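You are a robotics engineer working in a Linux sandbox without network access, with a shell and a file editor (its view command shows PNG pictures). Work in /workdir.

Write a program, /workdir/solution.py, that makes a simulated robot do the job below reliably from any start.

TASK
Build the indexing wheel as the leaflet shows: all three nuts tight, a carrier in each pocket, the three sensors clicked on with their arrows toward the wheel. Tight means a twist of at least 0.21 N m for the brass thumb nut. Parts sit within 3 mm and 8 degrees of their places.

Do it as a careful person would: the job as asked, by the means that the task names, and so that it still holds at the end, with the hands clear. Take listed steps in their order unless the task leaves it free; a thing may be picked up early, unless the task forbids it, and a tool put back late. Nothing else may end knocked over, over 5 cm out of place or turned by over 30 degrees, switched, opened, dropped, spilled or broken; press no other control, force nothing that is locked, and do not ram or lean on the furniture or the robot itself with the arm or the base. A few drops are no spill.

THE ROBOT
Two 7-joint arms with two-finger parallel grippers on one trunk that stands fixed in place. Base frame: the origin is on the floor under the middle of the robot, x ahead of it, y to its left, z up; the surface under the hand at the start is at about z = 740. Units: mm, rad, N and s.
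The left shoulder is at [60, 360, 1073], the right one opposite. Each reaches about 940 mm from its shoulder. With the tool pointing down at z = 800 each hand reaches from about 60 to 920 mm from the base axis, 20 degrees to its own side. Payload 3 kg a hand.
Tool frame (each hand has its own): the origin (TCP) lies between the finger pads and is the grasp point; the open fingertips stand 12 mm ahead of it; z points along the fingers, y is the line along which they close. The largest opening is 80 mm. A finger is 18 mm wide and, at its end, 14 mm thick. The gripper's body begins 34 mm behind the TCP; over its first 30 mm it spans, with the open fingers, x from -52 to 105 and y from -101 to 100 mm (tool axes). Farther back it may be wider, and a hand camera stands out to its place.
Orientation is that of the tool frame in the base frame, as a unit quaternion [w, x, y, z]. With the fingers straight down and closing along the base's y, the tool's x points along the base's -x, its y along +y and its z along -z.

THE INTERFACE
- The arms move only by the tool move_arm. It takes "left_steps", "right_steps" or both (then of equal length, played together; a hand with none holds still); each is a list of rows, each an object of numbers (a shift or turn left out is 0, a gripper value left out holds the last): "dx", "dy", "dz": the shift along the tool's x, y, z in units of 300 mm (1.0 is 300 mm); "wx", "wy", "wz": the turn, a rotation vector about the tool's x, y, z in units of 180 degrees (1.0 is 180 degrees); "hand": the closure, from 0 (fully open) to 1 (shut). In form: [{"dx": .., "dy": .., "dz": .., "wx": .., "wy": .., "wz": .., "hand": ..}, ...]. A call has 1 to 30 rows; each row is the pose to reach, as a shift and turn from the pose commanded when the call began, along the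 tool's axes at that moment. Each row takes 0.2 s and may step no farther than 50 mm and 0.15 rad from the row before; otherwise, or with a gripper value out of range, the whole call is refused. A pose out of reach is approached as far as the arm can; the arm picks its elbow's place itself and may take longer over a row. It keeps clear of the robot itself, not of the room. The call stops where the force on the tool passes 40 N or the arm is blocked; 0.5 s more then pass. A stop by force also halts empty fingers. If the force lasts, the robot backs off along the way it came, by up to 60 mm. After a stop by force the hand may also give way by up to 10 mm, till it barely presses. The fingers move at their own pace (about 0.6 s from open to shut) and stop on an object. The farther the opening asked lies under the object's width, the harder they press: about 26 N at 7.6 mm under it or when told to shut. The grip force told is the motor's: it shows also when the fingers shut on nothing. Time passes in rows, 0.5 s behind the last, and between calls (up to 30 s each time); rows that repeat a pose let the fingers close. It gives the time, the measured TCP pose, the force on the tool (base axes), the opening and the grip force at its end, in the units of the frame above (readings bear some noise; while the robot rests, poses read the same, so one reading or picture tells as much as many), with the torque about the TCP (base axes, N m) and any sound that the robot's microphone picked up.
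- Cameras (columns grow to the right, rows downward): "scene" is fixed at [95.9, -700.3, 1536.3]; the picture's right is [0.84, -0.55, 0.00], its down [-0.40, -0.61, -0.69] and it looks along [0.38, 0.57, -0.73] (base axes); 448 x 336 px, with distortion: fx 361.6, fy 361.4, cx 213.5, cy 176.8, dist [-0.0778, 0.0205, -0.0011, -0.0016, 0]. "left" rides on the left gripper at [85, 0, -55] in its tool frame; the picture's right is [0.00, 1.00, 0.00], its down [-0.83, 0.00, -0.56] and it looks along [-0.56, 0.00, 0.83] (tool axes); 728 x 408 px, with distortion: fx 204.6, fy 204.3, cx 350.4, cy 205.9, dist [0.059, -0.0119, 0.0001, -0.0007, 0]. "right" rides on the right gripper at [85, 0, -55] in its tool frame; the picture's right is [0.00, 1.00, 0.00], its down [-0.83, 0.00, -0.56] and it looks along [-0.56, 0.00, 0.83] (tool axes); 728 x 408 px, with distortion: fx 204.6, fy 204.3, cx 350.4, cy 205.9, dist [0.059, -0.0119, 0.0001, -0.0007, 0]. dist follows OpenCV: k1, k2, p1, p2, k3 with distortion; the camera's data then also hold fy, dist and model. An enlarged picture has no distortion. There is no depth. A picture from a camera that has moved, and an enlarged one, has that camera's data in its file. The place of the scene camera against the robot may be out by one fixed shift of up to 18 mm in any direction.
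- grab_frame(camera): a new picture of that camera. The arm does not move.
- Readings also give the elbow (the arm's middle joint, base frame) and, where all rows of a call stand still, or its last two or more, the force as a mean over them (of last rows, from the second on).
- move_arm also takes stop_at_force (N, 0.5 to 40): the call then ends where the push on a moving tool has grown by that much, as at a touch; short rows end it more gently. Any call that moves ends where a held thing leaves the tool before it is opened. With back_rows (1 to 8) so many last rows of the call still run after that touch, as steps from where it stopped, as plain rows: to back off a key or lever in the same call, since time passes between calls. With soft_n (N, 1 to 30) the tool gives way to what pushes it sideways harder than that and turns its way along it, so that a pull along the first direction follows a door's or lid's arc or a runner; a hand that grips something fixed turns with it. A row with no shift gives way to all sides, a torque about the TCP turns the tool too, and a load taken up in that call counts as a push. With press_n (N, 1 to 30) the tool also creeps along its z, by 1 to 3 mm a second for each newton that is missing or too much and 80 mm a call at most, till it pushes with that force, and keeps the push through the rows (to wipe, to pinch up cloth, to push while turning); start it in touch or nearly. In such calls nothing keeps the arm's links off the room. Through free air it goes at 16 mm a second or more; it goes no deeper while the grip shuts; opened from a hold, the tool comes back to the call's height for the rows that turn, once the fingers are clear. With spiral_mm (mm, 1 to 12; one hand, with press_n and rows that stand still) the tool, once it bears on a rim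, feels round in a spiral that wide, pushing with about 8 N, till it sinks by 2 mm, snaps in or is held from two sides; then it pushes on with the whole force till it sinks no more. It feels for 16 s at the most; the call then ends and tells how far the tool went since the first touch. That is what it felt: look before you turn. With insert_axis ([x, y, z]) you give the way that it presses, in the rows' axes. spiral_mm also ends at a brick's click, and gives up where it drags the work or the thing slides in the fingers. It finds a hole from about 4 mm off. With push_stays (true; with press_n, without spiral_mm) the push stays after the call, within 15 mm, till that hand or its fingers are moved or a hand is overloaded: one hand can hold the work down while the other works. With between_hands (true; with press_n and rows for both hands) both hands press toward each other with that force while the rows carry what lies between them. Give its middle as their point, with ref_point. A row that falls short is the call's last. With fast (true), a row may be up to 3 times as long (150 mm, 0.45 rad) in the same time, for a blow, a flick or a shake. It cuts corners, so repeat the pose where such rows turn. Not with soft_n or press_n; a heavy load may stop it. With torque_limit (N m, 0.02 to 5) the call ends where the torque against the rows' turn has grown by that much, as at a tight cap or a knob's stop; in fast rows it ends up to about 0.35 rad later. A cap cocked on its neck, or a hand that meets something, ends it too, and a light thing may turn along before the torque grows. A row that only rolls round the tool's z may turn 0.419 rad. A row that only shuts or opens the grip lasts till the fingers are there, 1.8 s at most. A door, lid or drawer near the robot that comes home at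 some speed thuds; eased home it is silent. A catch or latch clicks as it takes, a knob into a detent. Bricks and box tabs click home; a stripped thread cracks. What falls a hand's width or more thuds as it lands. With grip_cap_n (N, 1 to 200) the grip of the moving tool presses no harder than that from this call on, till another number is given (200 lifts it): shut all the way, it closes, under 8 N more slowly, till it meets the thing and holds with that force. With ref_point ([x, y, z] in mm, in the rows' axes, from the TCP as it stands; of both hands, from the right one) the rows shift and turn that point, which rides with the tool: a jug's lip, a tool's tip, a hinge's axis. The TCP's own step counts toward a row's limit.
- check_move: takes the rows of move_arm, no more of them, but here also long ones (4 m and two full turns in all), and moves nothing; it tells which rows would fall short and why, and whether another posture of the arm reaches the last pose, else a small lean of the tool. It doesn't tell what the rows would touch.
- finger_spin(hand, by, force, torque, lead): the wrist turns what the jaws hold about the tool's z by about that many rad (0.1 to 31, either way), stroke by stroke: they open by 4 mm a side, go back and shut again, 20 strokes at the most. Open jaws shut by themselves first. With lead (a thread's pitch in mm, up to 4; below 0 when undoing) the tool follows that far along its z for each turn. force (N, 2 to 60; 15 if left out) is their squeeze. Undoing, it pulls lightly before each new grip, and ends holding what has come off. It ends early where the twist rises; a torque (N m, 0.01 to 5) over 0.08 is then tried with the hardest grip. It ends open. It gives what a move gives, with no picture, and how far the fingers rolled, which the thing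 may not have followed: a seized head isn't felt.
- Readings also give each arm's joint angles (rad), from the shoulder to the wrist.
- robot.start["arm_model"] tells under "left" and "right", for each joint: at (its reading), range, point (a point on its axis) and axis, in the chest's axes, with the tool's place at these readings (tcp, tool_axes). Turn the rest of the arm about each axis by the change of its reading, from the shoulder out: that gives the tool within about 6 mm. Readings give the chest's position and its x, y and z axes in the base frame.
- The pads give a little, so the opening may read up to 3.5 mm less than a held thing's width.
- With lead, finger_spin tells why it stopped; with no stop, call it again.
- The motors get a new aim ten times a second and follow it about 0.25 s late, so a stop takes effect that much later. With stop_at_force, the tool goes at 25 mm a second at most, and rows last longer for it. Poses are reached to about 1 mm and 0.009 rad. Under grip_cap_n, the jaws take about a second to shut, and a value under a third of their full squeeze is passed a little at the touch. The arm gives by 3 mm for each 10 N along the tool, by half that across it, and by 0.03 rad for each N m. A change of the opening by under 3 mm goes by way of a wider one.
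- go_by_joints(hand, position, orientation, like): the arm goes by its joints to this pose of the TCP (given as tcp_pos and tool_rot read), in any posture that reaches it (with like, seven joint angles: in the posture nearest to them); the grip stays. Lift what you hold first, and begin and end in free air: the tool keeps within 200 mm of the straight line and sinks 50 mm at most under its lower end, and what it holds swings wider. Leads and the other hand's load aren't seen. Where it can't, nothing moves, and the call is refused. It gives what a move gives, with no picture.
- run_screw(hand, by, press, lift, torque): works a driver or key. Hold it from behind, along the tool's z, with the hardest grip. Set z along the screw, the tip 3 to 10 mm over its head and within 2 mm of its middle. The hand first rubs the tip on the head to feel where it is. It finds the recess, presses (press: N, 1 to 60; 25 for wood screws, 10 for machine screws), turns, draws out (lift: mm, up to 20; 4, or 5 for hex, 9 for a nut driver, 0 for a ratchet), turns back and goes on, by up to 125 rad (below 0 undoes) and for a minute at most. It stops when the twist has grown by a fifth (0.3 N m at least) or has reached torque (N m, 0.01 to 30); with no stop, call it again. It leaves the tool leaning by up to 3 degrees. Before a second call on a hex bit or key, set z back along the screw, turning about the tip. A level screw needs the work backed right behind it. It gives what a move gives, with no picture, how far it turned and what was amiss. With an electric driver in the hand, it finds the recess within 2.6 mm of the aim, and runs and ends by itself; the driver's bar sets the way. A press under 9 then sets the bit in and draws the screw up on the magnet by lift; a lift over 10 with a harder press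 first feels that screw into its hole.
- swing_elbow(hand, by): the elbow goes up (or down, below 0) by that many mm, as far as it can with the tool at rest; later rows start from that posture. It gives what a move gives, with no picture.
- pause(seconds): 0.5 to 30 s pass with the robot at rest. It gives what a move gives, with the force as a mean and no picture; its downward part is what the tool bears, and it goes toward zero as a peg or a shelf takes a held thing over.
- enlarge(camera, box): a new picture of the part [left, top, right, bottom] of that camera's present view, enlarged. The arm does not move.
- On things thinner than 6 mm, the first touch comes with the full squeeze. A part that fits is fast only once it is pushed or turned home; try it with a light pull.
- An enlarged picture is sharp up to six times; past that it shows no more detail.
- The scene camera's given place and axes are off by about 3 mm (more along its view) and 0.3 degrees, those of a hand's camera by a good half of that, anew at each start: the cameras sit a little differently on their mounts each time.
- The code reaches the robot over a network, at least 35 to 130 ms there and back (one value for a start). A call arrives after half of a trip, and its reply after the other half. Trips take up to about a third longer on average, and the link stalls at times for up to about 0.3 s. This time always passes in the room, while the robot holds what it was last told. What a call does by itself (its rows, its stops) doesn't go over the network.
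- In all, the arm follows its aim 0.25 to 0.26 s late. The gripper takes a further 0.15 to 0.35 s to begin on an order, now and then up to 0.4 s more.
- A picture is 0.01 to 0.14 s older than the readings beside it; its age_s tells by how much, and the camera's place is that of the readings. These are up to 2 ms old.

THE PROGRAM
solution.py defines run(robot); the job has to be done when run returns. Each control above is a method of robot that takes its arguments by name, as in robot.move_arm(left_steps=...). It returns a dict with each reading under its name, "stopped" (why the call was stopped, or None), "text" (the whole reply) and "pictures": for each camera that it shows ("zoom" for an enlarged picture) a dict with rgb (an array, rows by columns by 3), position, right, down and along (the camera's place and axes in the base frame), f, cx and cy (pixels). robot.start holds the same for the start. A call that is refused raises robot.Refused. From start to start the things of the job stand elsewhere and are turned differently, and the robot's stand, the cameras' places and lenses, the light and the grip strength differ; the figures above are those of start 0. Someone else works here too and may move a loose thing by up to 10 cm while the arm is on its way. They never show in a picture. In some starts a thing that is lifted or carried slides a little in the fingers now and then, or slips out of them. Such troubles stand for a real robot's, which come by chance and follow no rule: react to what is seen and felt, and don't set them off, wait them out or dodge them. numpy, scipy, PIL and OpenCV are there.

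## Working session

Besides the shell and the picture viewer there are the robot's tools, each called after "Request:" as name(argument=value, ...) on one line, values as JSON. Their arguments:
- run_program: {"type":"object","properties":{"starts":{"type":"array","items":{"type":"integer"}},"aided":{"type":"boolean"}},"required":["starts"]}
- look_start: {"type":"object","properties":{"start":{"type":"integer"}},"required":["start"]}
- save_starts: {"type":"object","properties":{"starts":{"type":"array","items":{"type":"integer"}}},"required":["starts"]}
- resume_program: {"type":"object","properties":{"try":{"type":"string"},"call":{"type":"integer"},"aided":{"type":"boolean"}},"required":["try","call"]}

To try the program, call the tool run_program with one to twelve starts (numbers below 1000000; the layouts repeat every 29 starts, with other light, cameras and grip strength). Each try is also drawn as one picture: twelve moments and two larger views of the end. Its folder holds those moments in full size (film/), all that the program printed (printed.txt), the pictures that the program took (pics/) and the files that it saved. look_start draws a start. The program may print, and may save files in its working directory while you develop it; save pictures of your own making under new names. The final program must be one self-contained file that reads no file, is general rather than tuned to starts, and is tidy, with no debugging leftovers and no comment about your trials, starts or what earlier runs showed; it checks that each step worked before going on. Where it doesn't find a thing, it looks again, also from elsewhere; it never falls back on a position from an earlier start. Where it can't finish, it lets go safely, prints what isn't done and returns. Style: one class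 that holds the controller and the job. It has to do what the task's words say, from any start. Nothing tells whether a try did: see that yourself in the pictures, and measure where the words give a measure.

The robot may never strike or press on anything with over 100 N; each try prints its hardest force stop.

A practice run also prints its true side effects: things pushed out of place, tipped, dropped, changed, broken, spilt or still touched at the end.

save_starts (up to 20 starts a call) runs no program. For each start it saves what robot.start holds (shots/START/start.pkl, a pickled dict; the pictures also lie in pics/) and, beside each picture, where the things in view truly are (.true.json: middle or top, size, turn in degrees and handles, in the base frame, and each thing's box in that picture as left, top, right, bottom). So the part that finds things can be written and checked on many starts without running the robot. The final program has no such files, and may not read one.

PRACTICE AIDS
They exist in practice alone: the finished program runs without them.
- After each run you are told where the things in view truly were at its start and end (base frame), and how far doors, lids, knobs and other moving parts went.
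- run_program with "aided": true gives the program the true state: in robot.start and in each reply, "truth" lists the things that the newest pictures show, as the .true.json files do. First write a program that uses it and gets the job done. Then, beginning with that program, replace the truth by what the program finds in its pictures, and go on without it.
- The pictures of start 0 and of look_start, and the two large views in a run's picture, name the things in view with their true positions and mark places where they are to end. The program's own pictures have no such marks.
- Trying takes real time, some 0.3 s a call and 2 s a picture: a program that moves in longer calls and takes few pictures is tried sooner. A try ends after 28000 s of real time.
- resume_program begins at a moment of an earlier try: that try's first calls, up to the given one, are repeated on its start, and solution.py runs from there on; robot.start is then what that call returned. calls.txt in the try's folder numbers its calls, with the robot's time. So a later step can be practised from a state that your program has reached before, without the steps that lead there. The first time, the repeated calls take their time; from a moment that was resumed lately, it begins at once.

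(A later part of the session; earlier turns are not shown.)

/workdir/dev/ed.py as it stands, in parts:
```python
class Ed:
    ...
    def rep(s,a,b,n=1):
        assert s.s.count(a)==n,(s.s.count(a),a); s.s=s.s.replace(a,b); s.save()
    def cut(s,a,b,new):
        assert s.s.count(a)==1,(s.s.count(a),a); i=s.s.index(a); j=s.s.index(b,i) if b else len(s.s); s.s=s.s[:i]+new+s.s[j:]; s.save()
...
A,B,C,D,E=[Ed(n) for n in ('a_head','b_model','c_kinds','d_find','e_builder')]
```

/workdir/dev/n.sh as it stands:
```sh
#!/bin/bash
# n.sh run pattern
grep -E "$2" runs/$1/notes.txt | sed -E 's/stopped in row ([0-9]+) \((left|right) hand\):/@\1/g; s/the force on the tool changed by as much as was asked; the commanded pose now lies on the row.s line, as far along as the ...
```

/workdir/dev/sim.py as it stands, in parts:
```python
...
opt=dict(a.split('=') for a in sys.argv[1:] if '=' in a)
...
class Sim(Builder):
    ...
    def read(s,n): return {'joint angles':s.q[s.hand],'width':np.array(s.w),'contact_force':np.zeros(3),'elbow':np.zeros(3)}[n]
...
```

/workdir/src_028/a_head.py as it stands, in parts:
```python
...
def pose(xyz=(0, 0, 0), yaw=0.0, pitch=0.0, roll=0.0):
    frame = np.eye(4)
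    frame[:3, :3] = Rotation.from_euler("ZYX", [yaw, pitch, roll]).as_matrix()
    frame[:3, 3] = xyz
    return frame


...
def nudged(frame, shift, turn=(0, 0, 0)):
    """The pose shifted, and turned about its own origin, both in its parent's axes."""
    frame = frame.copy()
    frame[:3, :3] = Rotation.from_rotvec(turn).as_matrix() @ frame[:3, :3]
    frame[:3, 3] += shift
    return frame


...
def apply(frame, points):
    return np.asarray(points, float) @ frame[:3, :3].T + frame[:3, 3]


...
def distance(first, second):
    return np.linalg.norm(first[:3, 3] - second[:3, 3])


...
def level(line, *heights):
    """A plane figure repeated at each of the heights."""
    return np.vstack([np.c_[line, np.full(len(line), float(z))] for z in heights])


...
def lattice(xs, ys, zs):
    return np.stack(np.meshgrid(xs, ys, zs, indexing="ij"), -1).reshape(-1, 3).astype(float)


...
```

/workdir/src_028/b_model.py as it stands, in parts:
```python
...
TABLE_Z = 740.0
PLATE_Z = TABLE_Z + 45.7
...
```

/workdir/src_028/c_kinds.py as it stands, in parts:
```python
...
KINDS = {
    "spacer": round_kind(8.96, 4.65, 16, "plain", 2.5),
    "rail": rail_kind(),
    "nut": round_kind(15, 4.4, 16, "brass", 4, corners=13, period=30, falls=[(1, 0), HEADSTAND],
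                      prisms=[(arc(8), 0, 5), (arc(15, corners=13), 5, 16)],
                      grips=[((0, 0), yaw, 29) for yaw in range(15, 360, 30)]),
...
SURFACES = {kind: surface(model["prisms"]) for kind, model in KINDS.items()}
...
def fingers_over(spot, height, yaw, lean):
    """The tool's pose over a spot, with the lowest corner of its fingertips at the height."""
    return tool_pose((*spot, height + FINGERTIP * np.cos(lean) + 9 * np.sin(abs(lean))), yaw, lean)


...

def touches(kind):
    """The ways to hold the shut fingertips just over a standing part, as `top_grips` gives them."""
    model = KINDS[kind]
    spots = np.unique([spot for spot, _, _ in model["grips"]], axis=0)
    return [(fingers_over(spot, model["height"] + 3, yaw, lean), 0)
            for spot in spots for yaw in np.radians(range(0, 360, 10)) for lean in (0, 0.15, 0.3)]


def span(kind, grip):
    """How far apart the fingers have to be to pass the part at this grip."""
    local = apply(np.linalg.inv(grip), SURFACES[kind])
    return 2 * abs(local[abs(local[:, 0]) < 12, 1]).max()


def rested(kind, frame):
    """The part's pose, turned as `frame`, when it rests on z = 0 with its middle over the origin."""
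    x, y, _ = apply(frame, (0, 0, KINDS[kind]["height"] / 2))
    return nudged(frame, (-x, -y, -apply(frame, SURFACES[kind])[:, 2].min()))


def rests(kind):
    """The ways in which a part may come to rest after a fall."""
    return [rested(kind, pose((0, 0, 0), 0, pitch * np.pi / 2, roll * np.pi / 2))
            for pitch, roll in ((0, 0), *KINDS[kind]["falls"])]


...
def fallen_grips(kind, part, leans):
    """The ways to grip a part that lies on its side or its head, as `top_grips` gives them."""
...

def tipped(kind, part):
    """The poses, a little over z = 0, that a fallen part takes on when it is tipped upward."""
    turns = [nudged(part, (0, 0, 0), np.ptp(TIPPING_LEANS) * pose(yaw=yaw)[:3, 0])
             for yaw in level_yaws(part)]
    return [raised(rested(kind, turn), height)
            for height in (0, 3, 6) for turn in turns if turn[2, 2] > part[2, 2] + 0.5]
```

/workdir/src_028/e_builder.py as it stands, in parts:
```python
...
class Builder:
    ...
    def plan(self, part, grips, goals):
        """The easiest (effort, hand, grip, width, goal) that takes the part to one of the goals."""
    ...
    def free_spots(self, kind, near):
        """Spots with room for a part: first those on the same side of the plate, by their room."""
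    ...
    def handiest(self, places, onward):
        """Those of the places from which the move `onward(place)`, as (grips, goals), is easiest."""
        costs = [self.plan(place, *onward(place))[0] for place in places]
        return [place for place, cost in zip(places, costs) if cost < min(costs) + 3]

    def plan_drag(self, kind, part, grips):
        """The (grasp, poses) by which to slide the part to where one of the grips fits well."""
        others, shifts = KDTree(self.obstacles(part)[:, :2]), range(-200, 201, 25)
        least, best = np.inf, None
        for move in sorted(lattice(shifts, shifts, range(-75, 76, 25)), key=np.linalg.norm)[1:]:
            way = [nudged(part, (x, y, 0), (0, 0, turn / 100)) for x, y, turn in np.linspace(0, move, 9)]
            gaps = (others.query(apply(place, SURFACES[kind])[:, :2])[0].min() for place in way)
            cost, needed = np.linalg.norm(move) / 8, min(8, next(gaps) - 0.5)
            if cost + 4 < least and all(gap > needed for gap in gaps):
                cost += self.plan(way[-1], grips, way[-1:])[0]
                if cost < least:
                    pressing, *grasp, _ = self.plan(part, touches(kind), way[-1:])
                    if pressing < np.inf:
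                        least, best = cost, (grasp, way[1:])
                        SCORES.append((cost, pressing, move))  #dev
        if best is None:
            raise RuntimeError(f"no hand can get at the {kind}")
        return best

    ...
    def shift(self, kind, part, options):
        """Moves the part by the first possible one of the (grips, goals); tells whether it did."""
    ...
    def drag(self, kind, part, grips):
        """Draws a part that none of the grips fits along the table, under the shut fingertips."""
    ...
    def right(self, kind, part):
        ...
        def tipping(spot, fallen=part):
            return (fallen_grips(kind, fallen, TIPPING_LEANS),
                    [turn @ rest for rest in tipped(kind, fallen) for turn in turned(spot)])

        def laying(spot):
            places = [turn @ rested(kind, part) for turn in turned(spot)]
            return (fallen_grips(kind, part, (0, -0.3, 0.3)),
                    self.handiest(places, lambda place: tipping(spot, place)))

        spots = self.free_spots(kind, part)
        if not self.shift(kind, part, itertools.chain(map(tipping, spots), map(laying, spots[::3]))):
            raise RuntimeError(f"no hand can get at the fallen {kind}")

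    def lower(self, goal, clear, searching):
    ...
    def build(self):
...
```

```bash
cd /workdir && dev/n.sh 028_start13 '#1[78] ' 230 | grep -v settle | head -40; echo; dev/n.sh 028_start22 '#1[3-6] ' 200 | grep -E 'DROP|TROUBLE|SHIFT|EXAM|REMARK|GAVE' | head -30; echo;  dev/n.sh 028_start24 '#1[3-6] ' 200 | grep -E 'DROP|TROUBLE|SHIFT|EXAM|REMARK|GAVE' | head -30
```

```text
c1049 v171 #17 plan sensor right 5.06 0.31 -0.00
c1053 v172 #17 pick sensor right [ 645.6 -151.48] [ 0.82 -0.75] 0.97
c1056 v172 #17 grip 17.60 17.80 [0.48 0.93 0.3 ]
c1058 v173 #17 hold [ 0.14 0.17 -0.29] [ 0.7 2.91 -2.92] 0.93
c1059 v173 #17 DROP sensor 6 [ 645.6 -151.48]
c1059 v173 #17 TROUBLE the sensor slipped out of the fingers [483.9 21. 903. ]
c1074 v176 #17 stock 2 [('sensor', [291.0, -215.0]), ('scanner', [509.0, -198.0])]
c1091 v180 #17 EXAMINE sensor [538.18 -32.96 785.7 ] 4 [536.74 -36.13 817.7 ] [((0.22), (0.0), [0, 0, -1], [0.0, 0.0]), ((0.21), (0.0), [0, 0, -1], [-0.0, -0.0]), ((0.2), (-0.12), [0, -1, 0], [-0.3, 0.9]), ((0.2), (-0.24), [-1, 0,
c1110 v184 #17 EXAMINE sensor [562.78 -54.88 785.7 ] 4 [558.01 -63.65 817.7 ] [((0.22), (0.0), [0, 0, -1], [-0.0, -0.0]), ((0.22), (0.0), [0, 0, -1], [0.0, 0.0]), ((0.18), (-0.12), [0, 0, 1], [0.0, 0.0]), ((0.17), (0.0), [0, 0, -1
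c1126 v189 #17 stock 2 [('scanner', [509.0, -197.0]), ('sensor', [291.0, -216.0])]
c1143 v193 #17 EXAMINE sensor [531.61 -31.13 785.7 ] 4 [525.22 -22.88 817.7 ] [((0.29), (0.0), [0, 0, -1], [-0.0, -0.0]), ((0.27), (0.0), [0, 0, -1], [-0.0, 0.0]), ((0.27), (0.0), [0, 0, -1], [0.0, -0.0]), ((0.26), (0.0), [0, 0, -
c1160 v197 #17 EXAMINE sensor [557.31 -17.61 785.7 ] 4 [552.02 -21.9 817.7 ] [((0.23), (-0.25), [-1, 0, 0], [-0.9, -0.5]), ((0.23), (-0.09), [0, 1, 0], [0.9, 0.5]), ((0.22), (-0.28), [0, -1, 0], [0.9, 0.5]), ((0.22), (-0.19), [-1,
c1181 v201 #17 EXAMINE sensor [ 269.75 -205.71 740. ] 4 [ 265.79 -213.38 772. ] [((0.21), (0.0), [0, 0, -1], [-0.0, -0.0]), ((0.19), (0.0), [0, 0, -1], [0.0, 0.0]), ((0.18), (-0.09), [0, 0, 1], [0.0, 0.0]), ((0.18), (-0.16), [0, 0
c1197 v206 #17 stock 2 [('sensor', [291.0, -216.0]), ('scanner', [508.0, -197.0])]
c1217 v210 #17 EXAMINE sensor [531.39 -74.59 785.7 ] 4 [529.93 -65.07 817.7 ] [((0.2), (-0.21), [1, 0, 0], [-0.7, -0.7]), ((0.19), (0.0), [0, 0, -1], [-0.0, -0.0]), ((0.18), (-0.19), [-1, 0, 0], [0.8, 0.7]), ((0.18), (-0.26), [-1,
c1233 v215 #17 stock 2 [('sensor', [291.0, -216.0]), ('scanner', [509.0, -197.0])]
c1252 v219 #17 EXAMINE sensor [ 535.28 -100.46 740. ] 2 [527.08 -91.71 772. ] [((0.19), (-0.19), [0, 0, 1], [0.0, 0.0]), ((0.16), (-0.19), [0, 0, 1], [0.0, 0.0]), ((0.1), (0.0), [0, 0, -1], [-0.0, 0.0]), ((0.09), (-0.28), [0, 0, 1
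c1269 v223 #17 EXAMINE sensor [538.25 -79.63 785.7 ] 4 [542.25 -78.81 817.7 ] [((0.17), (-0.09), [0, 0, 1], [0.0, 0.0]), ((0.16), (-0.2), [-1, 0, 0], [-0.7, -0.7]), ((0.15), (0.0), [0, 0, -1], [-0.0, -0.0]), ((0.15), (-0.25), [-1,
c1287 v228 #17 stock 2 [('scanner', [508.0, -197.0]), ('sensor', [291.0, -216.0])]
c1306 v232 #17 EXAMINE sensor [531.92 -14.21 785.7 ] 4 [522.84 -17.74 817.7 ] [((0.26), (0.0), [0, 0, -1], [-0.0, 0.0]), ((0.26), (0.0), [0, 0, -1], [-0.0, -0.0]), ((0.25), (-0.06), [-1, 0, 0], [0.9, 0.4]), ((0.25), (0.0), [0, 0, 
c1327 v236 #17 EXAMINE sensor [ 268.05 -213.31 740. ] 4 [ 270.66 -222.91 772. ] [((0.25), (0.0), [0, 0, -1], [0.0, -0.0]), ((0.24), (0.0), [0, 0, -1], [-0.0, 0.0]), ((0.18), (-0.25), [1, 0, 0], [-0.4, 0.9]), ((0.17), (0.0), [0, 0,
c1346 v240 #17 EXAMINE sensor [566.89 -26.46 785.7 ] 4 [561.54 -28.1 817.7 ] [((0.27), (0.0), [0, 0, -1], [-0.0, -0.0]), ((0.26), (0.0), [0, 0, -1], [0.0, 0.0]), ((0.22), (-0.21), [0, 0, 1], [0.0, 0.0]), ((0.2), (-0.2), [1, 0, 0],
c1365 v244 #17 EXAMINE sensor [548.7 -65.35 785.7 ] 4 [558.48 -59.49 817.7 ] [((0.17), (-0.15), [0, -1, 0], [0.6, 0.8]), ((0.17), (0.0), [0, 0, -1], [-0.0, -0.0]), ((0.16), (-0.22), [0, -1, 0], [-0.7, -0.7]), ((0.16), (-0.22), [1,
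c1365 v244 #17 plan sensor left 4.79 -2.44 -0.00
c1370 v245 #17 pick sensor left [ 291.36 -215.74] [ 0.01 -0.54] 0.97
c1373 v245 #17 grip 17.50 17.80 [-0.97 0.08 -0.1 ]
c1375 v246 #17 hold [-0.02 0.07 -0.08] [ 1.77 -5.07 13.16] 0.88
c1380 v247 #17 replate [-0.09 0.47] 0.05 0.72 0.49
c1384 v248 #17 hold [ 0.55 -0. -0.12] [-0.03 6.93 -2.86] 1.00
c1385 v248 #17 above [ 0.14 0.91 -0.08]
c1387 v248 #17 lower [0.24 0.01 0.52] [-2.2 1.3 1.9] None
c1389 v249 #17 hold [ 0.36 0.03 -0.13] [ 0.14 3.4 -2.79] 0.98
c1389 v249 #17 miss [-0.32 0.12 0.66] [6.69 0.79]
c1390 v249 #17 press [0.24 0.11 1.32] [-0.3 1.1 0.6] @6 TOUCH
c1391 v249 #17 pull [0. 0. 0.] [0.5 0. 0.2] @3 TOUCH
c1397 v250 #17 inspect [0.59 0.3 ] 0.00 1.00
c1399 v250 #18 stock 1 [('scanner', [508.0, -197.0])]
c1415 v255 #18 stock 1 [('scanner', [508.0, -198.0])]
c1434 v259 #18 EXAMINE sensor [540.89 -67.72 785.7 ] 4 [545.26 -75.86 817.7 ] [((0.19), (-0.27), [1, 0, 0], [0.8, 0.7]), ((0.17), (-0.23), [-1, 0, 0], [0.8, 0.6]), ((0.16), (-0.18), [1, 0, 0], [-0.8, -0.6]), ((0.16), (-0.25), [-1,
c1452 v263 #18 EXAMINE sensor [403.59 32.23 785.7 ] 4 [409. 37.18 785.7 ] [((0.28), (-0.05), [0, 0, 1], [0.0, 0.0]), ((0.2), (-0.13), [-1, 0, 0], [-0.9, 0.5]), ((0.2), (-0.13), [-1, 0, 0], [0.9, -0.5]), ((0.2), (0.0), [0, 0, -1], 

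c938 v148 #13 REMARK None heard: thud
c938 v148 #13 DROP carrier 6 [ 441.83 -376.55]
c938 v148 #13 TROUBLE the carrier slipped out of the fingers [587.7 12.5 920.7]
c971 v155 #13 EXAMINE carrier [ 510.62 -152.38 740. ] 4 [ 506.35 -174.34 760.18] [((0.47), (0.0), [-1, 0, 0], [0.2, 1.0]), ((0.21), (0.0), [-1, 0, 0], [-0.1, -1.0]), ((0.16), (0.0), [0, 0, -1], [0.0, 
c971 v155 #13 SHIFT carrier 4.60 right lean -0.00 -0.00 [ 552.56 -344.98 760.18] -0.09
c979 v156 #13 REMARK @8 the held thing left the tool @8 the held thing left the tool
c979 v156 #13 TROUBLE the carrier slipped out of the fingers [ 525.4 -196. 893.9]
c1011 v163 #13 EXAMINE carrier [ 393.06 -137.13 740. ] 4 [ 373.67 -147.94 760.18] [((0.51), (0.0), [-1, 0, 0], [0.9, 0.5]), ((0.2), (0.0), [0, 0, -1], [-0.0, 0.0]), ((0.2), (0.0), [0, 0, -1], [-0.0, -
c1011 v163 #13 SHIFT carrier 4.48 right lean -0.00 -0.00 [ 572.71 -354.31 760.18] -0.09
c1048 v169 #13 EXAMINE carrier [ 597.3 -352.2 740. ] 4 [ 575.43 -357.24 760.18] [((0.51), (0.0), [-1, 0, 0], [1.0, 0.2]), ((0.24), (0.0), [-1, 0, 0], [-1.0, -0.1]), ((0.2), (0.0), [0, 0, -1], [-0.0, 0
c1048 v169 #13 SHIFT carrier 13.93 right lean 0.78 -0.52 [ 439.35 -167.03 749.98] 0.98
c1086 v175 #13 EXAMINE carrier [ 445.82 -163.21 740. ] 4 [ 445.91 -163.35 740. ] [((0.75), (0.0), [0, 0, 1], [0.0, 0.0]), ((0.74), (0.0), [0, 0, 1], [0.0, 0.0]), ((0.74), (0.0), [0, 0, 1], [0.0, 0.0])
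c1124 v183 #14 REMARK None heard: thud
c1124 v183 #14 DROP carrier 2 [ 499.07 -267.7 ]
c1124 v183 #14 TROUBLE the carrier slipped out of the fingers [591.4 -34.1 921.5]
c1155 v190 #14 EXAMINE carrier [ 563.16 -267.7 740. ] 4 [ 539.96 -265.75 760.18] [((0.47), (0.0), [-1, 0, 0], [1.0, -0.1]), ((0.23), (0.0), [-1, 0, 0], [-1.0, -0.0]), ((0.19), (0.0), [0, 0, -1], [0.0,
c1172 v194 #14 EXAMINE carrier [609.07 34.97 785.7 ] 4 [601.36 25.5 831.7 ] [((0.19), (0.0), [0, 0, -1], [0.0, 0.0]), ((0.19), (0.0), [0, 0, -1], [0.0, -0.0]), ((0.18), (0.0), [0, 0, -1], [-0.0, 0.0])
c1191 v198 #14 EXAMINE carrier [595.25 -29.96 785.7 ] 4 [573.86 -15.45 805.88] [((0.19), (0.0), [-1, 0, 0], [0.9, -0.3]), ((0.12), (0.0), [0, 0, -1], [-0.0, -0.0]), ((0.11), (0.0), [0, 0, -1], [-0.0, 
c1191 v198 #14 SHIFT carrier 3.94 right lean -0.00 -0.00 [ 413.46 -341.65 760.18] -0.09
c1227 v204 #14 EXAMINE carrier [ 437.82 -350.73 740. ] 4 [ 416.39 -343.05 760.18] [((0.49), (0.0), [-1, 0, 0], [0.9, -0.3]), ((0.21), (0.0), [-1, 0, 0], [-0.9, 0.3]), ((0.19), (0.0), [0, 0, -1], [0.0,
c1227 v204 #14 SHIFT carrier 11.71 right lean -0.52 0.78 [ 439.88 -349.68 743.98] 0.98
c1237 v205 #14 REMARK @8 the held thing left the tool heard: thud, thud | @8 the held thing left the tool
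c1237 v205 #14 TROUBLE the carrier slipped out of the fingers [ 441.3 -350.1 907.5]
c1286 v217 #14 EXAMINE carrier [ 680.36 -387.07 740. ] 4 [ 677.16 -372.01 760.18] [((0.16), (0.0), [-1, 0, 0], [0.3, -0.9]), ((0.12), (0.0), [-1, 0, 0], [-0.3, 1.0]), ((0.05), (0.0), [0, 0, 1], [0.0, 
c1305 v221 #14 EXAMINE carrier [585.06 -46.54 785.7 ] 4 [577.62 -37.88 785.7 ] [((0.14), (0.0), [0, 0, 1], [0.0, 0.0]), ((0.14), (0.0), [0, 0, 1], [0.0, 0.0]), ((0.14), (0.0), [0, 0, 1], [0.0, 0.0]), 
c1324 v225 #14 EXAMINE carrier [705.65 -77.12 785.7 ] 4 [675.05 -71.39 805.88] [((0.1), (0.0), [-1, 0, 0], [1.0, -0.2]), ((0.09), (0.0), [0, 0, 1], [0.0, 0.0]), ((0.08), (0.0), [0, 0, 1], [0.0, 0.0]),
c1343 v229 #14 EXAMINE carrier [ 695.87 -192.5 740. ] 4 [ 708.56 -204.79 760.18] [((0.19), (0.0), [-1, 0, 0], [-1.0, 0.2]), ((0.16), (0.0), [0, 0, -1], [0.0, 0.0]), ((0.16), (0.0), [0, 0, -1], [0.0, -
c1380 v238 #14 EXAMINE carrier [602.76 0.43 785.7 ] 4 [611.05 9.15 831.7 ] [((0.14), (0.0), [0, 0, -1], [0.0, 0.0]), ((0.14), (0.0), [0, 0, -1], [-0.0, 0.0]), ((0.14), (0.0), [0, 0, -1], [-0.0, -0.0])
c1404 v242 #14 EXAMINE carrier [704.59 117.03 785.7 ] 4 [674.24 112.33 805.88] [((0.09), (0.0), [-1, 0, 0], [1.0, 0.1]), ((0.07), (0.0), [0, 0, 1], [0.0, 0.0]), ((0.07), (0.0), [0, 0, 1], [0.0, 0.0]),
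c1423 v246 #14 EXAMINE carrier [598.54 76.27 785.7 ] 4 [590.3 79.2 785.7] [((0.14), (0.0), [0, 0, 1], [0.0, 0.0]), ((0.14), (0.0), [0, 0, -1], [-0.0, -0.0]), ((0.14), (0.0), [-1, 0, 0], [-1.0, 0.0]), 

c1076 v117 #13 REMARK None heard: thud | stops so far: 1
c1076 v117 #13 DROP carrier 4 [ 369.82 -201.25]
c1076 v117 #13 TROUBLE the carrier slipped out of the fingers [435.7 10. 920.1]
c1108 v124 #13 EXAMINE carrier [ 402.09 -143.28 740. ] 4 [ 398.54 -120.79 760.18] [((0.47), (0.0), [-1, 0, 0], [0.1, -1.0]), ((0.23), (0.0), [-1, 0, 0], [-0.1, 1.0]), ((0.18), (0.0), [0, 0, -1], [0.0,
c1125 v128 #13 EXAMINE carrier [437.95 -36.6 785.7 ] 4 [429.9 -36.64 785.7 ] [((0.16), (0.0), [0, 0, 1], [0.0, 0.0]), ((0.14), (0.0), [0, 0, 1], [0.0, 0.0]), ((0.14), (0.0), [-1, 0, 0], [-0.9, -0.5]),
c1143 v132 #13 EXAMINE carrier [445.93 60.72 785.7 ] 4 [426.5 58.22 805.88] [((0.18), (0.0), [-1, 0, 0], [1.0, 0.2]), ((0.16), (0.0), [0, 0, -1], [0.0, 0.0]), ((0.16), (0.0), [0, 0, -1], [-0.0, -0.0])
c1160 v136 #13 EXAMINE carrier [ 475.19 -227.32 740. ] 4 [ 477.2 -244.52 760.18] [((0.11), (0.0), [-1, 0, 0], [-0.2, 1.0]), ((0.11), (0.0), [0, 0, -1], [-0.0, 0.0]), ((0.11), (0.0), [0, 0, -1], [0.0, 
c1160 v136 #13 SHIFT carrier 4.28 right lean -0.00 -0.00 [ 412.34 -352.37 760.18] -0.09
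c1195 v141 #13 EXAMINE carrier [ 434.42 -347.47 740. ] 3 [ 412.08 -349.31 760.18] [((0.56), (0.0), [-1, 0, 0], [1.0, 0.1]), ((0.28), (0.0), [0, 0, -1], [0.0, 0.0]), ((0.28), (0.0), [0, 0, -1], [0.0, 0
c1195 v141 #13 SHIFT carrier 20.52 right lean -0.52 0.78 [ 439.56 -347.64 749.98] 0.98
c1235 v147 #13 EXAMINE carrier [ 443.08 -345.33 740. ] 4 [ 443.04 -345.31 740. ] [((0.76), (0.0), [0, 0, 1], [0.0, 0.0]), ((0.74), (0.0), [0, 0, 1], [0.0, 0.0]), ((0.74), (0.0), [0, 0, 1], [0.0, 0.0])
c1316 v164 #15 REMARK None heard: thud | stops so far: 1
c1316 v164 #15 DROP carrier 4 [ 541.63 -438.57]
c1316 v164 #15 TROUBLE the carrier slipped out of the fingers [ 482. -111.6 918.2]
c1347 v171 #15 EXAMINE carrier [ 543.06 -422.97 740. ] 4 [ 536.86 -400.1 760.18] [((0.48), (0.0), [-1, 0, 0], [0.3, -1.0]), ((0.22), (0.0), [-1, 0, 0], [-0.3, 0.9]), ((0.17), (0.0), [0, 0, -1], [0.0, 
c1347 v171 #15 SHIFT carrier 4.00 right lean -0.00 -0.00 [ 432.84 -343.85 760.18] -0.09
c1383 v177 #15 EXAMINE carrier [ 452.96 -354.58 740. ] 4 [ 430.93 -351.56 760.18] [((0.54), (0.0), [-1, 0, 0], [1.0, -0.2]), ((0.25), (0.0), [-1, 0, 0], [-1.0, 0.2]), ((0.22), (0.0), [0, 0, -1], [0.0,
c1383 v177 #15 SHIFT carrier 10.86 right lean -0.52 0.78 [ 459.89 -349.22 743.98] 0.98
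c1422 v183 #15 EXAMINE carrier [ 457.98 -348.47 740. ] 4 [ 457.73 -348.26 740. ] [((0.9), (0.0), [0, 0, 1], [0.0, 0.0]), ((0.9), (0.0), [0, 0, 1], [0.0, 0.0]), ((0.89), (0.0), [0, 0, 1], [0.0, 0.0]), 
c1463 v191 #16 REMARK None heard: thud, thud | stops so far: 1
c1463 v191 #16 DROP carrier 3 [ 236.95 -115.65]
c1463 v191 #16 TROUBLE the carrier slipped out of the fingers [371.5 -59.4 920.7]
c1496 v198 #16 EXAMINE carrier [395.94 -60.04 785.7 ] 4 [388.04 -68.75 831.7 ] [((0.12), (0.0), [0, 0, -1], [-0.0, -0.0]), ((0.12), (0.0), [0, 0, -1], [0.0, 0.0]), ((0.11), (0.0), [0, 0, -1], [0.0, -0
c1531 v207 #16 EXAMINE carrier [453.02 -0.48 785.7 ] 4 [461.25 8.41 831.7 ] [((0.17), (0.0), [0, 0, -1], [0.0, -0.0]), ((0.16), (0.0), [0, 0, -1], [0.0, -0.0]), ((0.15), (0.0), [0, 0, -1], [0.0, 0.0])
c1549 v211 #16 EXAMINE carrier [537.02 69.24 785.7 ] 4 [532.32 68.31 785.7 ] [((0.13), (0.0), [0, 0, 1], [0.0, 0.0]), ((0.1), (0.0), [0, 0, 1], [0.0, 0.0]), ((0.1), (0.0), [0, 0, 1], [0.0, 0.0]), ((0.
c1568 v215 #16 EXAMINE carrier [554.23 23.65 785.7 ] 4 [547.39 18.32 785.7 ] [((0.19), (0.0), [0, 0, 1], [0.0, 0.0]), ((0.19), (0.0), [0, 0, 1], [0.0, 0.0]), ((0.18), (0.0), [0, 0, 1], [0.0, 0.0]), ((
c1591 v219 #16 EXAMINE carrier [554.69 115.29 785.7 ] 4 [524.03 112.32 805.88] [((0.09), (0.0), [-1, 0, 0], [1.0, 0.0]), ((0.08), (0.0), [0, 0, 1], [0.0, 0.0]), ((0.06), (0.0), [0, 0, 1], [0.0, 0.0]),
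c1628 v228 #16 EXAMINE carrier [ 583.92 -216.21 740. ] 4 [ 597.1 -191.91 760.18] [((0.18), (0.0), [-1, 0, 0], [-0.8, -0.6]), ((0.17), (0.0), [0, 0, -1], [0.0, 0.0]), ((0.16), (0.0), [0, 0, -1], [-0.0,
c1647 v232 #16 EXAMINE carrier [ 795.77 -193.44 740. ] 1 [ 801.58 -215.16 760.18] [((0.18), (0.0), [-1, 0, 0], [0.1, 1.0]), ((0.06), (0.0), [0, 0, -1], [0.0, 0.0]), ((0.06), (0.0), [0, 0, -1], [0.0, 0
c1666 v236 #16 EXAMINE carrier [459.68 39.19 785.7 ] 4 [469.75 41.19 831.7 ] [((0.22), (0.0), [0, 0, -1], [-0.0, -0.0]), ((0.22), (0.0), [0, 0, -1], [0.0, 0.0]), ((0.22), (0.0), [0, 0, -1], [0.0, -0.0
```

```bash
cd /workdir && dev/n.sh 028_start8 '#1 ' 200 | grep -v settle | head -14 | cut -c1-220; python3 dev/lg.py 3 0.62 028_start13 174 175 176 028_start0 87 88 89 028_start8 33 34 35; cat dev/ed.py; cat dev/sim.py | head -80
```

```text
c106 v28 #1 plan spacer left 6.80 -0.52 0.00
c110 v29 #1 pick spacer left [314.88 93.08] [-0.26 0.16] 0.97
c113 v29 #1 grip 16.90 17.92 [-0.21 0.16 0.2 ]
c115 v30 #1 hold [ 0.43 0.19 -0.15] [-1. 1.06 0. ] 1.00
c116 v30 #1 DROP spacer 4 [314.88 93.08]
c116 v30 #1 TROUBLE the spacer slipped out of the fingers [484.8 16.3 886. ]
c130 v33 #1 stock 18 [('carrier', [579.0, -281.0]), ('carrier', [541.0, -408.0]), ('spacer', [656.0, -70.0]), ('nut', [513.0, -342.0]), ('collar', [440.0, 449.0]), ('wheel', [595.0, 223.0]), ('wheel',
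c147 v37 #1 EXAMINE spacer [374.39 77.63 740. ] 2 [378.18 84.14 748.83] [((0.76), (0.0), [-1, 0, 0], [-0.6, -0.8]), ((0.75), (0.0), [-1, 0, 0], [0.6, 0.8]), ((0.48), (0.0), [-1, 0, 0], [0.8, -0.6]), (
c147 v37 #1 TROUBLE no hand can get at the fallen spacer [331.7 37.8 887.8]
c161 v40 #1 stock 18 [('carrier', [579.0, -281.0]), ('carrier', [541.0, -408.0]), ('spacer', [656.0, -70.0]), ('nut', [513.0, -342.0]), ('collar', [440.0, 449.0]), ('wheel', [595.0, 223.0]), ('wheel',
c178 v44 #1 EXAMINE spacer [374.18 77.57 740. ] 2 [378.03 83.93 748.83] [((0.77), (0.0), [-1, 0, 0], [-0.6, -0.8]), ((0.76), (0.0), [-1, 0, 0], [0.6, 0.8]), ((0.47), (0.0), [-1, 0, 0], [0.8, -0.6]), (
c178 v44 #1 TROUBLE no hand can get at the fallen spacer [331.3 37.4 887. ]
c192 v47 #1 stock 18 [('carrier', [579.0, -281.0]), ('carrier', [541.0, -408.0]), ('spacer', [656.0, -70.0]), ('nut', [513.0, -342.0]), ('collar', [440.0, 449.0]), ('wheel', [595.0, 223.0]), ('wheel',
c209 v51 #1 EXAMINE spacer [374.22 77.59 740. ] 2 [369.24 71.25 748.83] [((0.8), (0.0), [-1, 0, 0], [0.6, 0.8]), ((0.79), (0.0), [-1, 0, 0], [-0.6, -0.8]), ((0.48), (0.0), [-1, 0, 0], [0.8, -0.6]), ((
class Ed:
    def __init__(s,n): s.p=f'/workdir/src/{n}.py'; s.s=open(s.p).read()
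    def rep(s,a,b,n=1):
        assert s.s.count(a)==n,(s.s.count(a),a); s.s=s.s.replace(a,b); s.save()
    def cut(s,a,b,new):
        assert s.s.count(a)==1,(s.s.count(a),a); i=s.s.index(a); j=s.s.index(b,i) if b else len(s.s); s.s=s.s[:i]+new+s.s[j:]; s.save()
    def save(s): open(s.p,'w').write(s.s)
A,B,C,D,E=[Ed(n) for n in ('a_head','b_model','c_kinds','d_find','e_builder')]
"""offline kinematic run of the job from a survey snapshot: sim.py [shuffle=N] [drop=P] runs/DIR..."""
import sys,time,traceback; sys.path.insert(0,'/workdir/dev')
from ik import *
import lg
opt=dict(a.split('=') for a in sys.argv[1:] if '=' in a)
def ik(h,q,T):
    for k in range(6): q=step(h,q,T)
    return q
HIST=[]
class Fake:
    class Refused(Exception): pass
class Sim(Builder):
    def note(s,*a,keep=None):
        if a[0].isupper(): s.notes.append(f'#{len(s.fitted)} '+' '.join(f'{x:.2f}' if isinstance(x,float) else str(x) for x in a))
    def snapshot(s): pass
    def tool(s): return s.T[s.hand]
    def read(s,n): return {'joint angles':s.q[s.hand],'width':np.array(s.w),'contact_force':np.zeros(3),'elbow':np.zeros(3)}[n]
    def worst(s,k,v):
        if v<s.W.get(k,(1e9,))[0]: s.W[k]=(v,len(s.fitted),s.hand[0],[f.name for f in traceback.extract_stack()[-7:-3] if f.name not in('move','fit','complete','build')],s.tool()[:3,3].round().tolist())
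    def check(s,obs):
        h=s.hand; q=s.q[h]; r=AM[h]['range']; m=np.minimum(q-r[:,0],r[:,1]-q); P=fk(h,q)[1]
        for j in range(7): s.worst(f'q{j+1}',m[j])
        if h=='left': s.worst('elbow',405-P[3][1])
        s.worst('gap',clearances(s.tool(),s.w,obs).min())
        if 'trace' in opt:
            HIST.append(' '.join(map(str,([f.name for f in traceback.extract_stack()[-5:-3]],h,s.tool()[:3,3].round(),s.tool()[:3,2],round(heading(s.tool()),2),q,P[3][1].round()))))
            if m.min()<-.1: print('\n'.join(HIST[-int(opt['trace']):])); sys.exit()
        # forearm against leaflet
        arm=np.linspace(P[3],P[5],12); loc=apply(np.linalg.inv(s.leaflet@LEAFLET_SHEET),arm); s.worst('arm',np.linalg.norm(np.maximum(abs(loc)-(150,210,0),0),axis=1).min()-60)
    def play(s,poses,opening=None,**o):
        obs=s.obstacles(s.target); h=s.hand; s.ncalls+=1
        if opening is not None: s.w=opening or s.want
        for T in poses:
            if distance(T,s.T[h])>50 or angle_between(T,s.T[h])>(.15 if distance(T,s.T[h])>.01 else .419): s.notes.append('REFUSED')
            s.q[h]=step(h,s.q[h],T); s.T[h]=s.aim=T; s.rows+=1; s.check(obs[np.linalg.norm(obs[:,:2]-T[:2,3],axis=1)<330])
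        if 'press_n' in o: P=s.aim@np.linalg.inv(s.touch[1]); P[2,3]=TABLE_Z; s.loose.append((s.touch[0],P)); s.target=P
        if s.held and s.slip and s.aim[2,3]>870:
            k=s.held; s.held=None; s.slip=False; tree=KDTree(s.obstacles(None)[:,:2])
            while True:
                xy=s.trail[0]+rng.normal(0,35,2)
                if tree.query(xy)[0]>25 and xy[0]>s.plate[0,3]-230 and xy[1]<500: break
            R=rests(k); s.loose.append((k,pose((*xy,TABLE_Z),rng.uniform(0,7))@R[rng.integers(1,len(R))])); raise RuntimeError(f'drop {k} {xy.round()} {s.loose[-1][1][2,:3].round()}')
        return True
    def go_by_joints(s,T,like):
        h=s.hand; q1=ik(h,np.array(like,float),T); obs=s.obstacles(None); s.nj+=1
        for q in np.linspace(s.q[h],q1,6): s.q[h]=q; s.T[h]=fk(h,q)[0]; s.check(obs)
        s.T[h]=s.aim=T
    def look(s,*a): return None
    look_at=look
    def hidden(s,v,p): return np.zeros(len(p),bool)
    def take_stock(s,v,k=None): pass
    def search(s,kind):
        for p in s.trail: s.look_around(p)
        if HEADSTAND in KINDS[kind]['falls'] or not stands(s.loose[-1][1]):
            k,P=s.loose[-1]; s.examine(k,(P-rested(k,P))[:3,3])
    def measure_hold(s): return True
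    def reach(s,kind,part,hand,grip,width):
        s.target=part; s.want=width; r=Builder.reach(s,kind,part,hand,grip,width)
        s.touch=(kind,grip)
        return r
    def pick(s,kind,part,*a):
        Builder.pick(s,kind,part,*a); s.slip=stands(part) and len(s.tried)==1 and bool(KINDS[kind]['falls']) and rng.random()<float(opt.get('drop',0))
    def set_down(s,goal):
        k=s.held; Builder.set_down(s,goal); mid=apply(goal,(0,0,KINDS[k]['height']/2)); R=rests(k)
        if KINDS[k]['period']<90: R=[r@pose(yaw=y) for r in R for y in np.arange(4)*np.pi/2]
        s.loose.append((k,min((pose((*mid[:2],TABLE_Z),y)@r for r in R for y in np.arange(0,6.3,.03)),key=lambda P:-np.trace(P[:3,:3].T@goal[:3,:3]))))
    def clicked(s): return True
    def roll(s,a,**o): Builder.roll(s,a); return 'torque_limit' not in o
    def snug(s): return .3
lg.refine=lambda v,k,g,s:(g,1); lg.match_plate=lambda v,g,a,b:(g,1); lg.in_sight=lambda v,p:np.ones(len(p),bool); lg.match_stray=lambda v,k,s:(1,pose(s)); lg.SCORES.append(''); lg.traceback=traceback
for d in [a for a in sys.argv[1:] if '=' not in a]:
  for n in range(int(opt.get('shuffle',1))):
    rng=np.random.default_rng([n,int(opt.get('seed',0)),int(d.split('start')[1])])
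    S=pickle.load(open(d+'/log.pkl','rb'))['snaps'][0][1]; b=Sim.__new__(Sim); vars(b).update(S)
    b.robot=Fake; b.q={h:np.array(b.reading[h+'_joint angles']) for h in SIDE}; b.T={h:toolof(b.reading,h) for h in SIDE}; b.aim=b.tool()
    b.w=80; b.W={}; b.notes=[]; b.target=None; b.slip=False; b.rows=b.ncalls=b.nj=0; t=time.time()
    if 'shuffle' in opt:
        b.loose=[(k,p@pose(yaw=rng.uniform(0,7))) for k,p in b.loose]
    b.build()
    lim=dict(elbow=5,gap=.6,arm=30)
```

View /workdir/v/a.png

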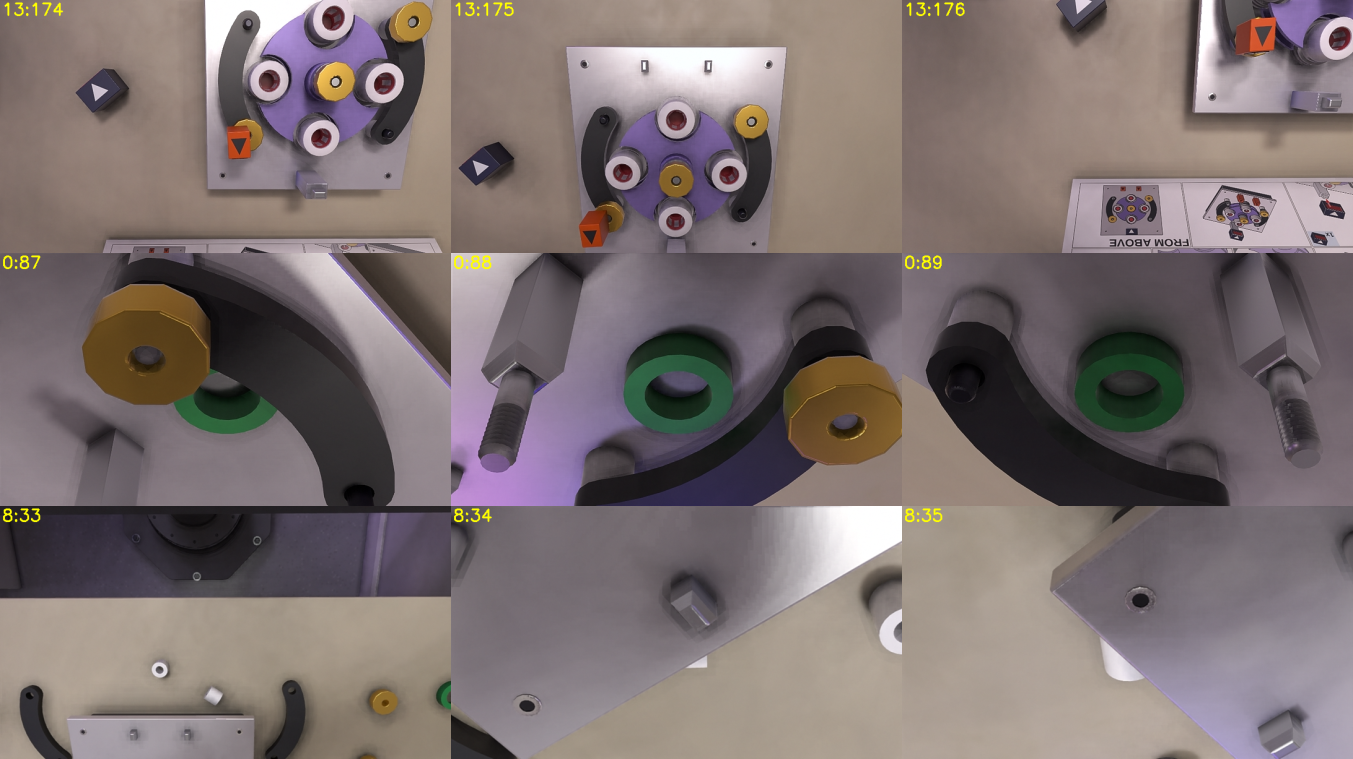

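```bash
cd /workdir
cd dev && python3 - <<'E'
from ed import *
C.cut('def touches(kind):','def span(','')
C.rep('''def tipped(kind, part):''','''def touches(kind, part):
    """The ways to hold the shut fingertips just over a part, as `top_grips` gives them."""
    model, part = KINDS[kind], rested(kind, part)
    top = apply(part, SURFACES[kind])[:, 2].max()
    spots = level(np.unique([spot for spot, _, _ in model["grips"]], axis=0), model["height"] / 2)
    return [(np.linalg.inv(part) @ fingers_over(spot[:2], top + 3, yaw, lean), 0)
            for spot in apply(part, spots)
            for yaw in np.radians(range(0, 360, 10)) for lean in (0, 0.15, 0.3)]


def tipped(kind, part):''')
E.cut('    def plan_drag(self','                cost += self.plan(way[-1]','''    def plan_drag(self, kind, part, grips):
        """The (grasp, poses) by which to slide the part to where one of the grips fits well."""
        obstacles, floor = self.obstacles(part), apply(part, SURFACES[kind])[:, 2].min()
        others = KDTree(obstacles[abs(obstacles[:, 2] - floor) > 0.5, :2])
        least, best, shifts = np.inf, None, range(-200, 201, 25)
        for move in sorted(lattice(shifts, shifts, range(-75, 76, 25)), key=np.linalg.norm)[1:]:
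            if abs(np.cross(move, part[:3, 2])[2]) > 12:    # it would roll
                continue
            way = [nudged(part, (x, y, 0), (0, 0, turn / 100))
                   for x, y, turn in np.linspace(0, move, 13)]
            gaps = (others.query(apply(place, SURFACES[kind])[:, :2])[0].min() for place in way)
            cost, needed = np.linalg.norm(move) / 8, min(8, next(gaps) - 0.5)
            if cost + 4 < least and all(gap > needed for gap in gaps):
''')
E.rep('touches(kind), way','touches(kind, part), way')
E.rep('''            return (fallen_grips(kind, part, (0, -0.3, 0.3)),
                    self.handiest(places, lambda place: tipping(spot, place)))

        spots = self.free_spots(kind, part)
        if not self.shift(kind, part, itertools.chain(map(tipping, spots), map(laying, spots[::3]))):
            raise RuntimeError(f"no hand can get at the fallen {kind}")
''','''            return grips, self.handiest(places, lambda place: tipping(spot, place))

        grips, spots = fallen_grips(kind, part, (0, -0.3, 0.3)), self.free_spots(kind, part)
        if not self.shift(kind, part, itertools.chain(map(tipping, spots), map(laying, spots[::3]))):
            self.drag(kind, part, grips)
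''')
E
sed -n 80,100p sim.py
python3 - <<'E'
s=open('/workdir/dev/sim.py').read()
s=s.replace("P[2,3]=TABLE_Z; s.loose","P[2,3]=s.target[2,3]; s.loose")
s=s.replace("['snaps'][0][1]; b=Sim","['snaps'][int(opt.get('step',0))][1]; b=Sim")
s=s.replace("    b.build()\n","    if 'pre' in opt: exec(open(opt['pre']).read())\n    b.build()\n")
open('/workdir/dev/sim.py','w').write(s)
E
cat > /tmp/p0.py <<'E'
b.loose=[(k,pose((450,-28,PLATE_Z)) if k=='ring' else p) for k,p in b.loose]
E
cat > /tmp/p8.py <<'E'
b.loose=[(k,pose((374.3,77.6,TABLE_Z),np.arctan2(.8,.6))@rests(k)[1] if k=='spacer' and distance(p,pose((315,93,740)))<10 else p) for k,p in b.loose]
E
cd ..; python3 dev/sim.py v=1 step=8 pre=/tmp/p0.py runs/028_start0; python3 dev/sim.py v=1 step=1 pre=/tmp/p8.py runs/028_start8
```

```text
    lim=dict(elbow=5,gap=.6,arm=30)
    print(d[5:],n,len(b.fitted),f'{time.time()-t:.0f}s rows {b.rows} calls {b.ncalls} gbj {b.nj}',flush=True)
    for k,v in b.W.items():
        if v[0]<lim.get(k,.03): print('    !',k,round(v[0],2),*v[1:])
    for x in b.notes:
        if 'v' in opt or not ('EXAMINE' in x or 'SHIFT' in x or 'drop' in x): print('     ',x[:200])
028_start0 0 20 12s rows 1478 calls 260 gbj 4
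      #8 DRAG ring 14.23 14.08 [-25.  25.   0.] left lean -0.00 [0. 0.]
      #16 SHIFT carrier 4.26 right lean 0.15 0.15 [ 455.   -289.62  740.  ] 1.00
      #16 EXAMINE carrier [ 455.   -289.62  740.  ] 4 [ 455.   -289.62  740.  ] ((14.225203492835512), (14.080959479324711), array([-25.,  25.,   0.]))
      #18 SHIFT sensor 8.81 right lean -0.30 -0.30 [ 515.   -349.62  740.  ] 1.00
      #18 EXAMINE sensor [ 515.   -349.62  740.  ] 4 [ 515.   -349.62  740.  ] ((14.225203492835512), (14.080959479324711), array([-25.,  25.,   0.]))
028_start8 0 20 12s rows 2251 calls 420 gbj 12
    ! gap 0.0 1 l ['right', 'drag'] [325.0, 33.0, 767.0]
      #1 DRAG spacer 24.16 18.66 [-50. -50.  50.] left lean -0.00 [-23.96   0.  ]
      #1 EXAMINE spacer [320.64  29.12 740.  ] 4 [320.64  29.12 740.  ] ((24.16268671718626), (18.65522038719518), array([-50., -50.,  50.]))
      #1 SHIFT spacer 8.61 left lean -0.00 -0.00 [528.59 365.14 748.83] 0.00
      #1 EXAMINE spacer [535.   369.93 740.  ] 4 [535.   369.93 740.  ] ((24.16268671718626), (18.65522038719518), array([-50., -50.,  50.]))
      #1 SHIFT spacer 13.07 left lean -0.52 0.78 [535.96 370.03 744.06] 0.99
```

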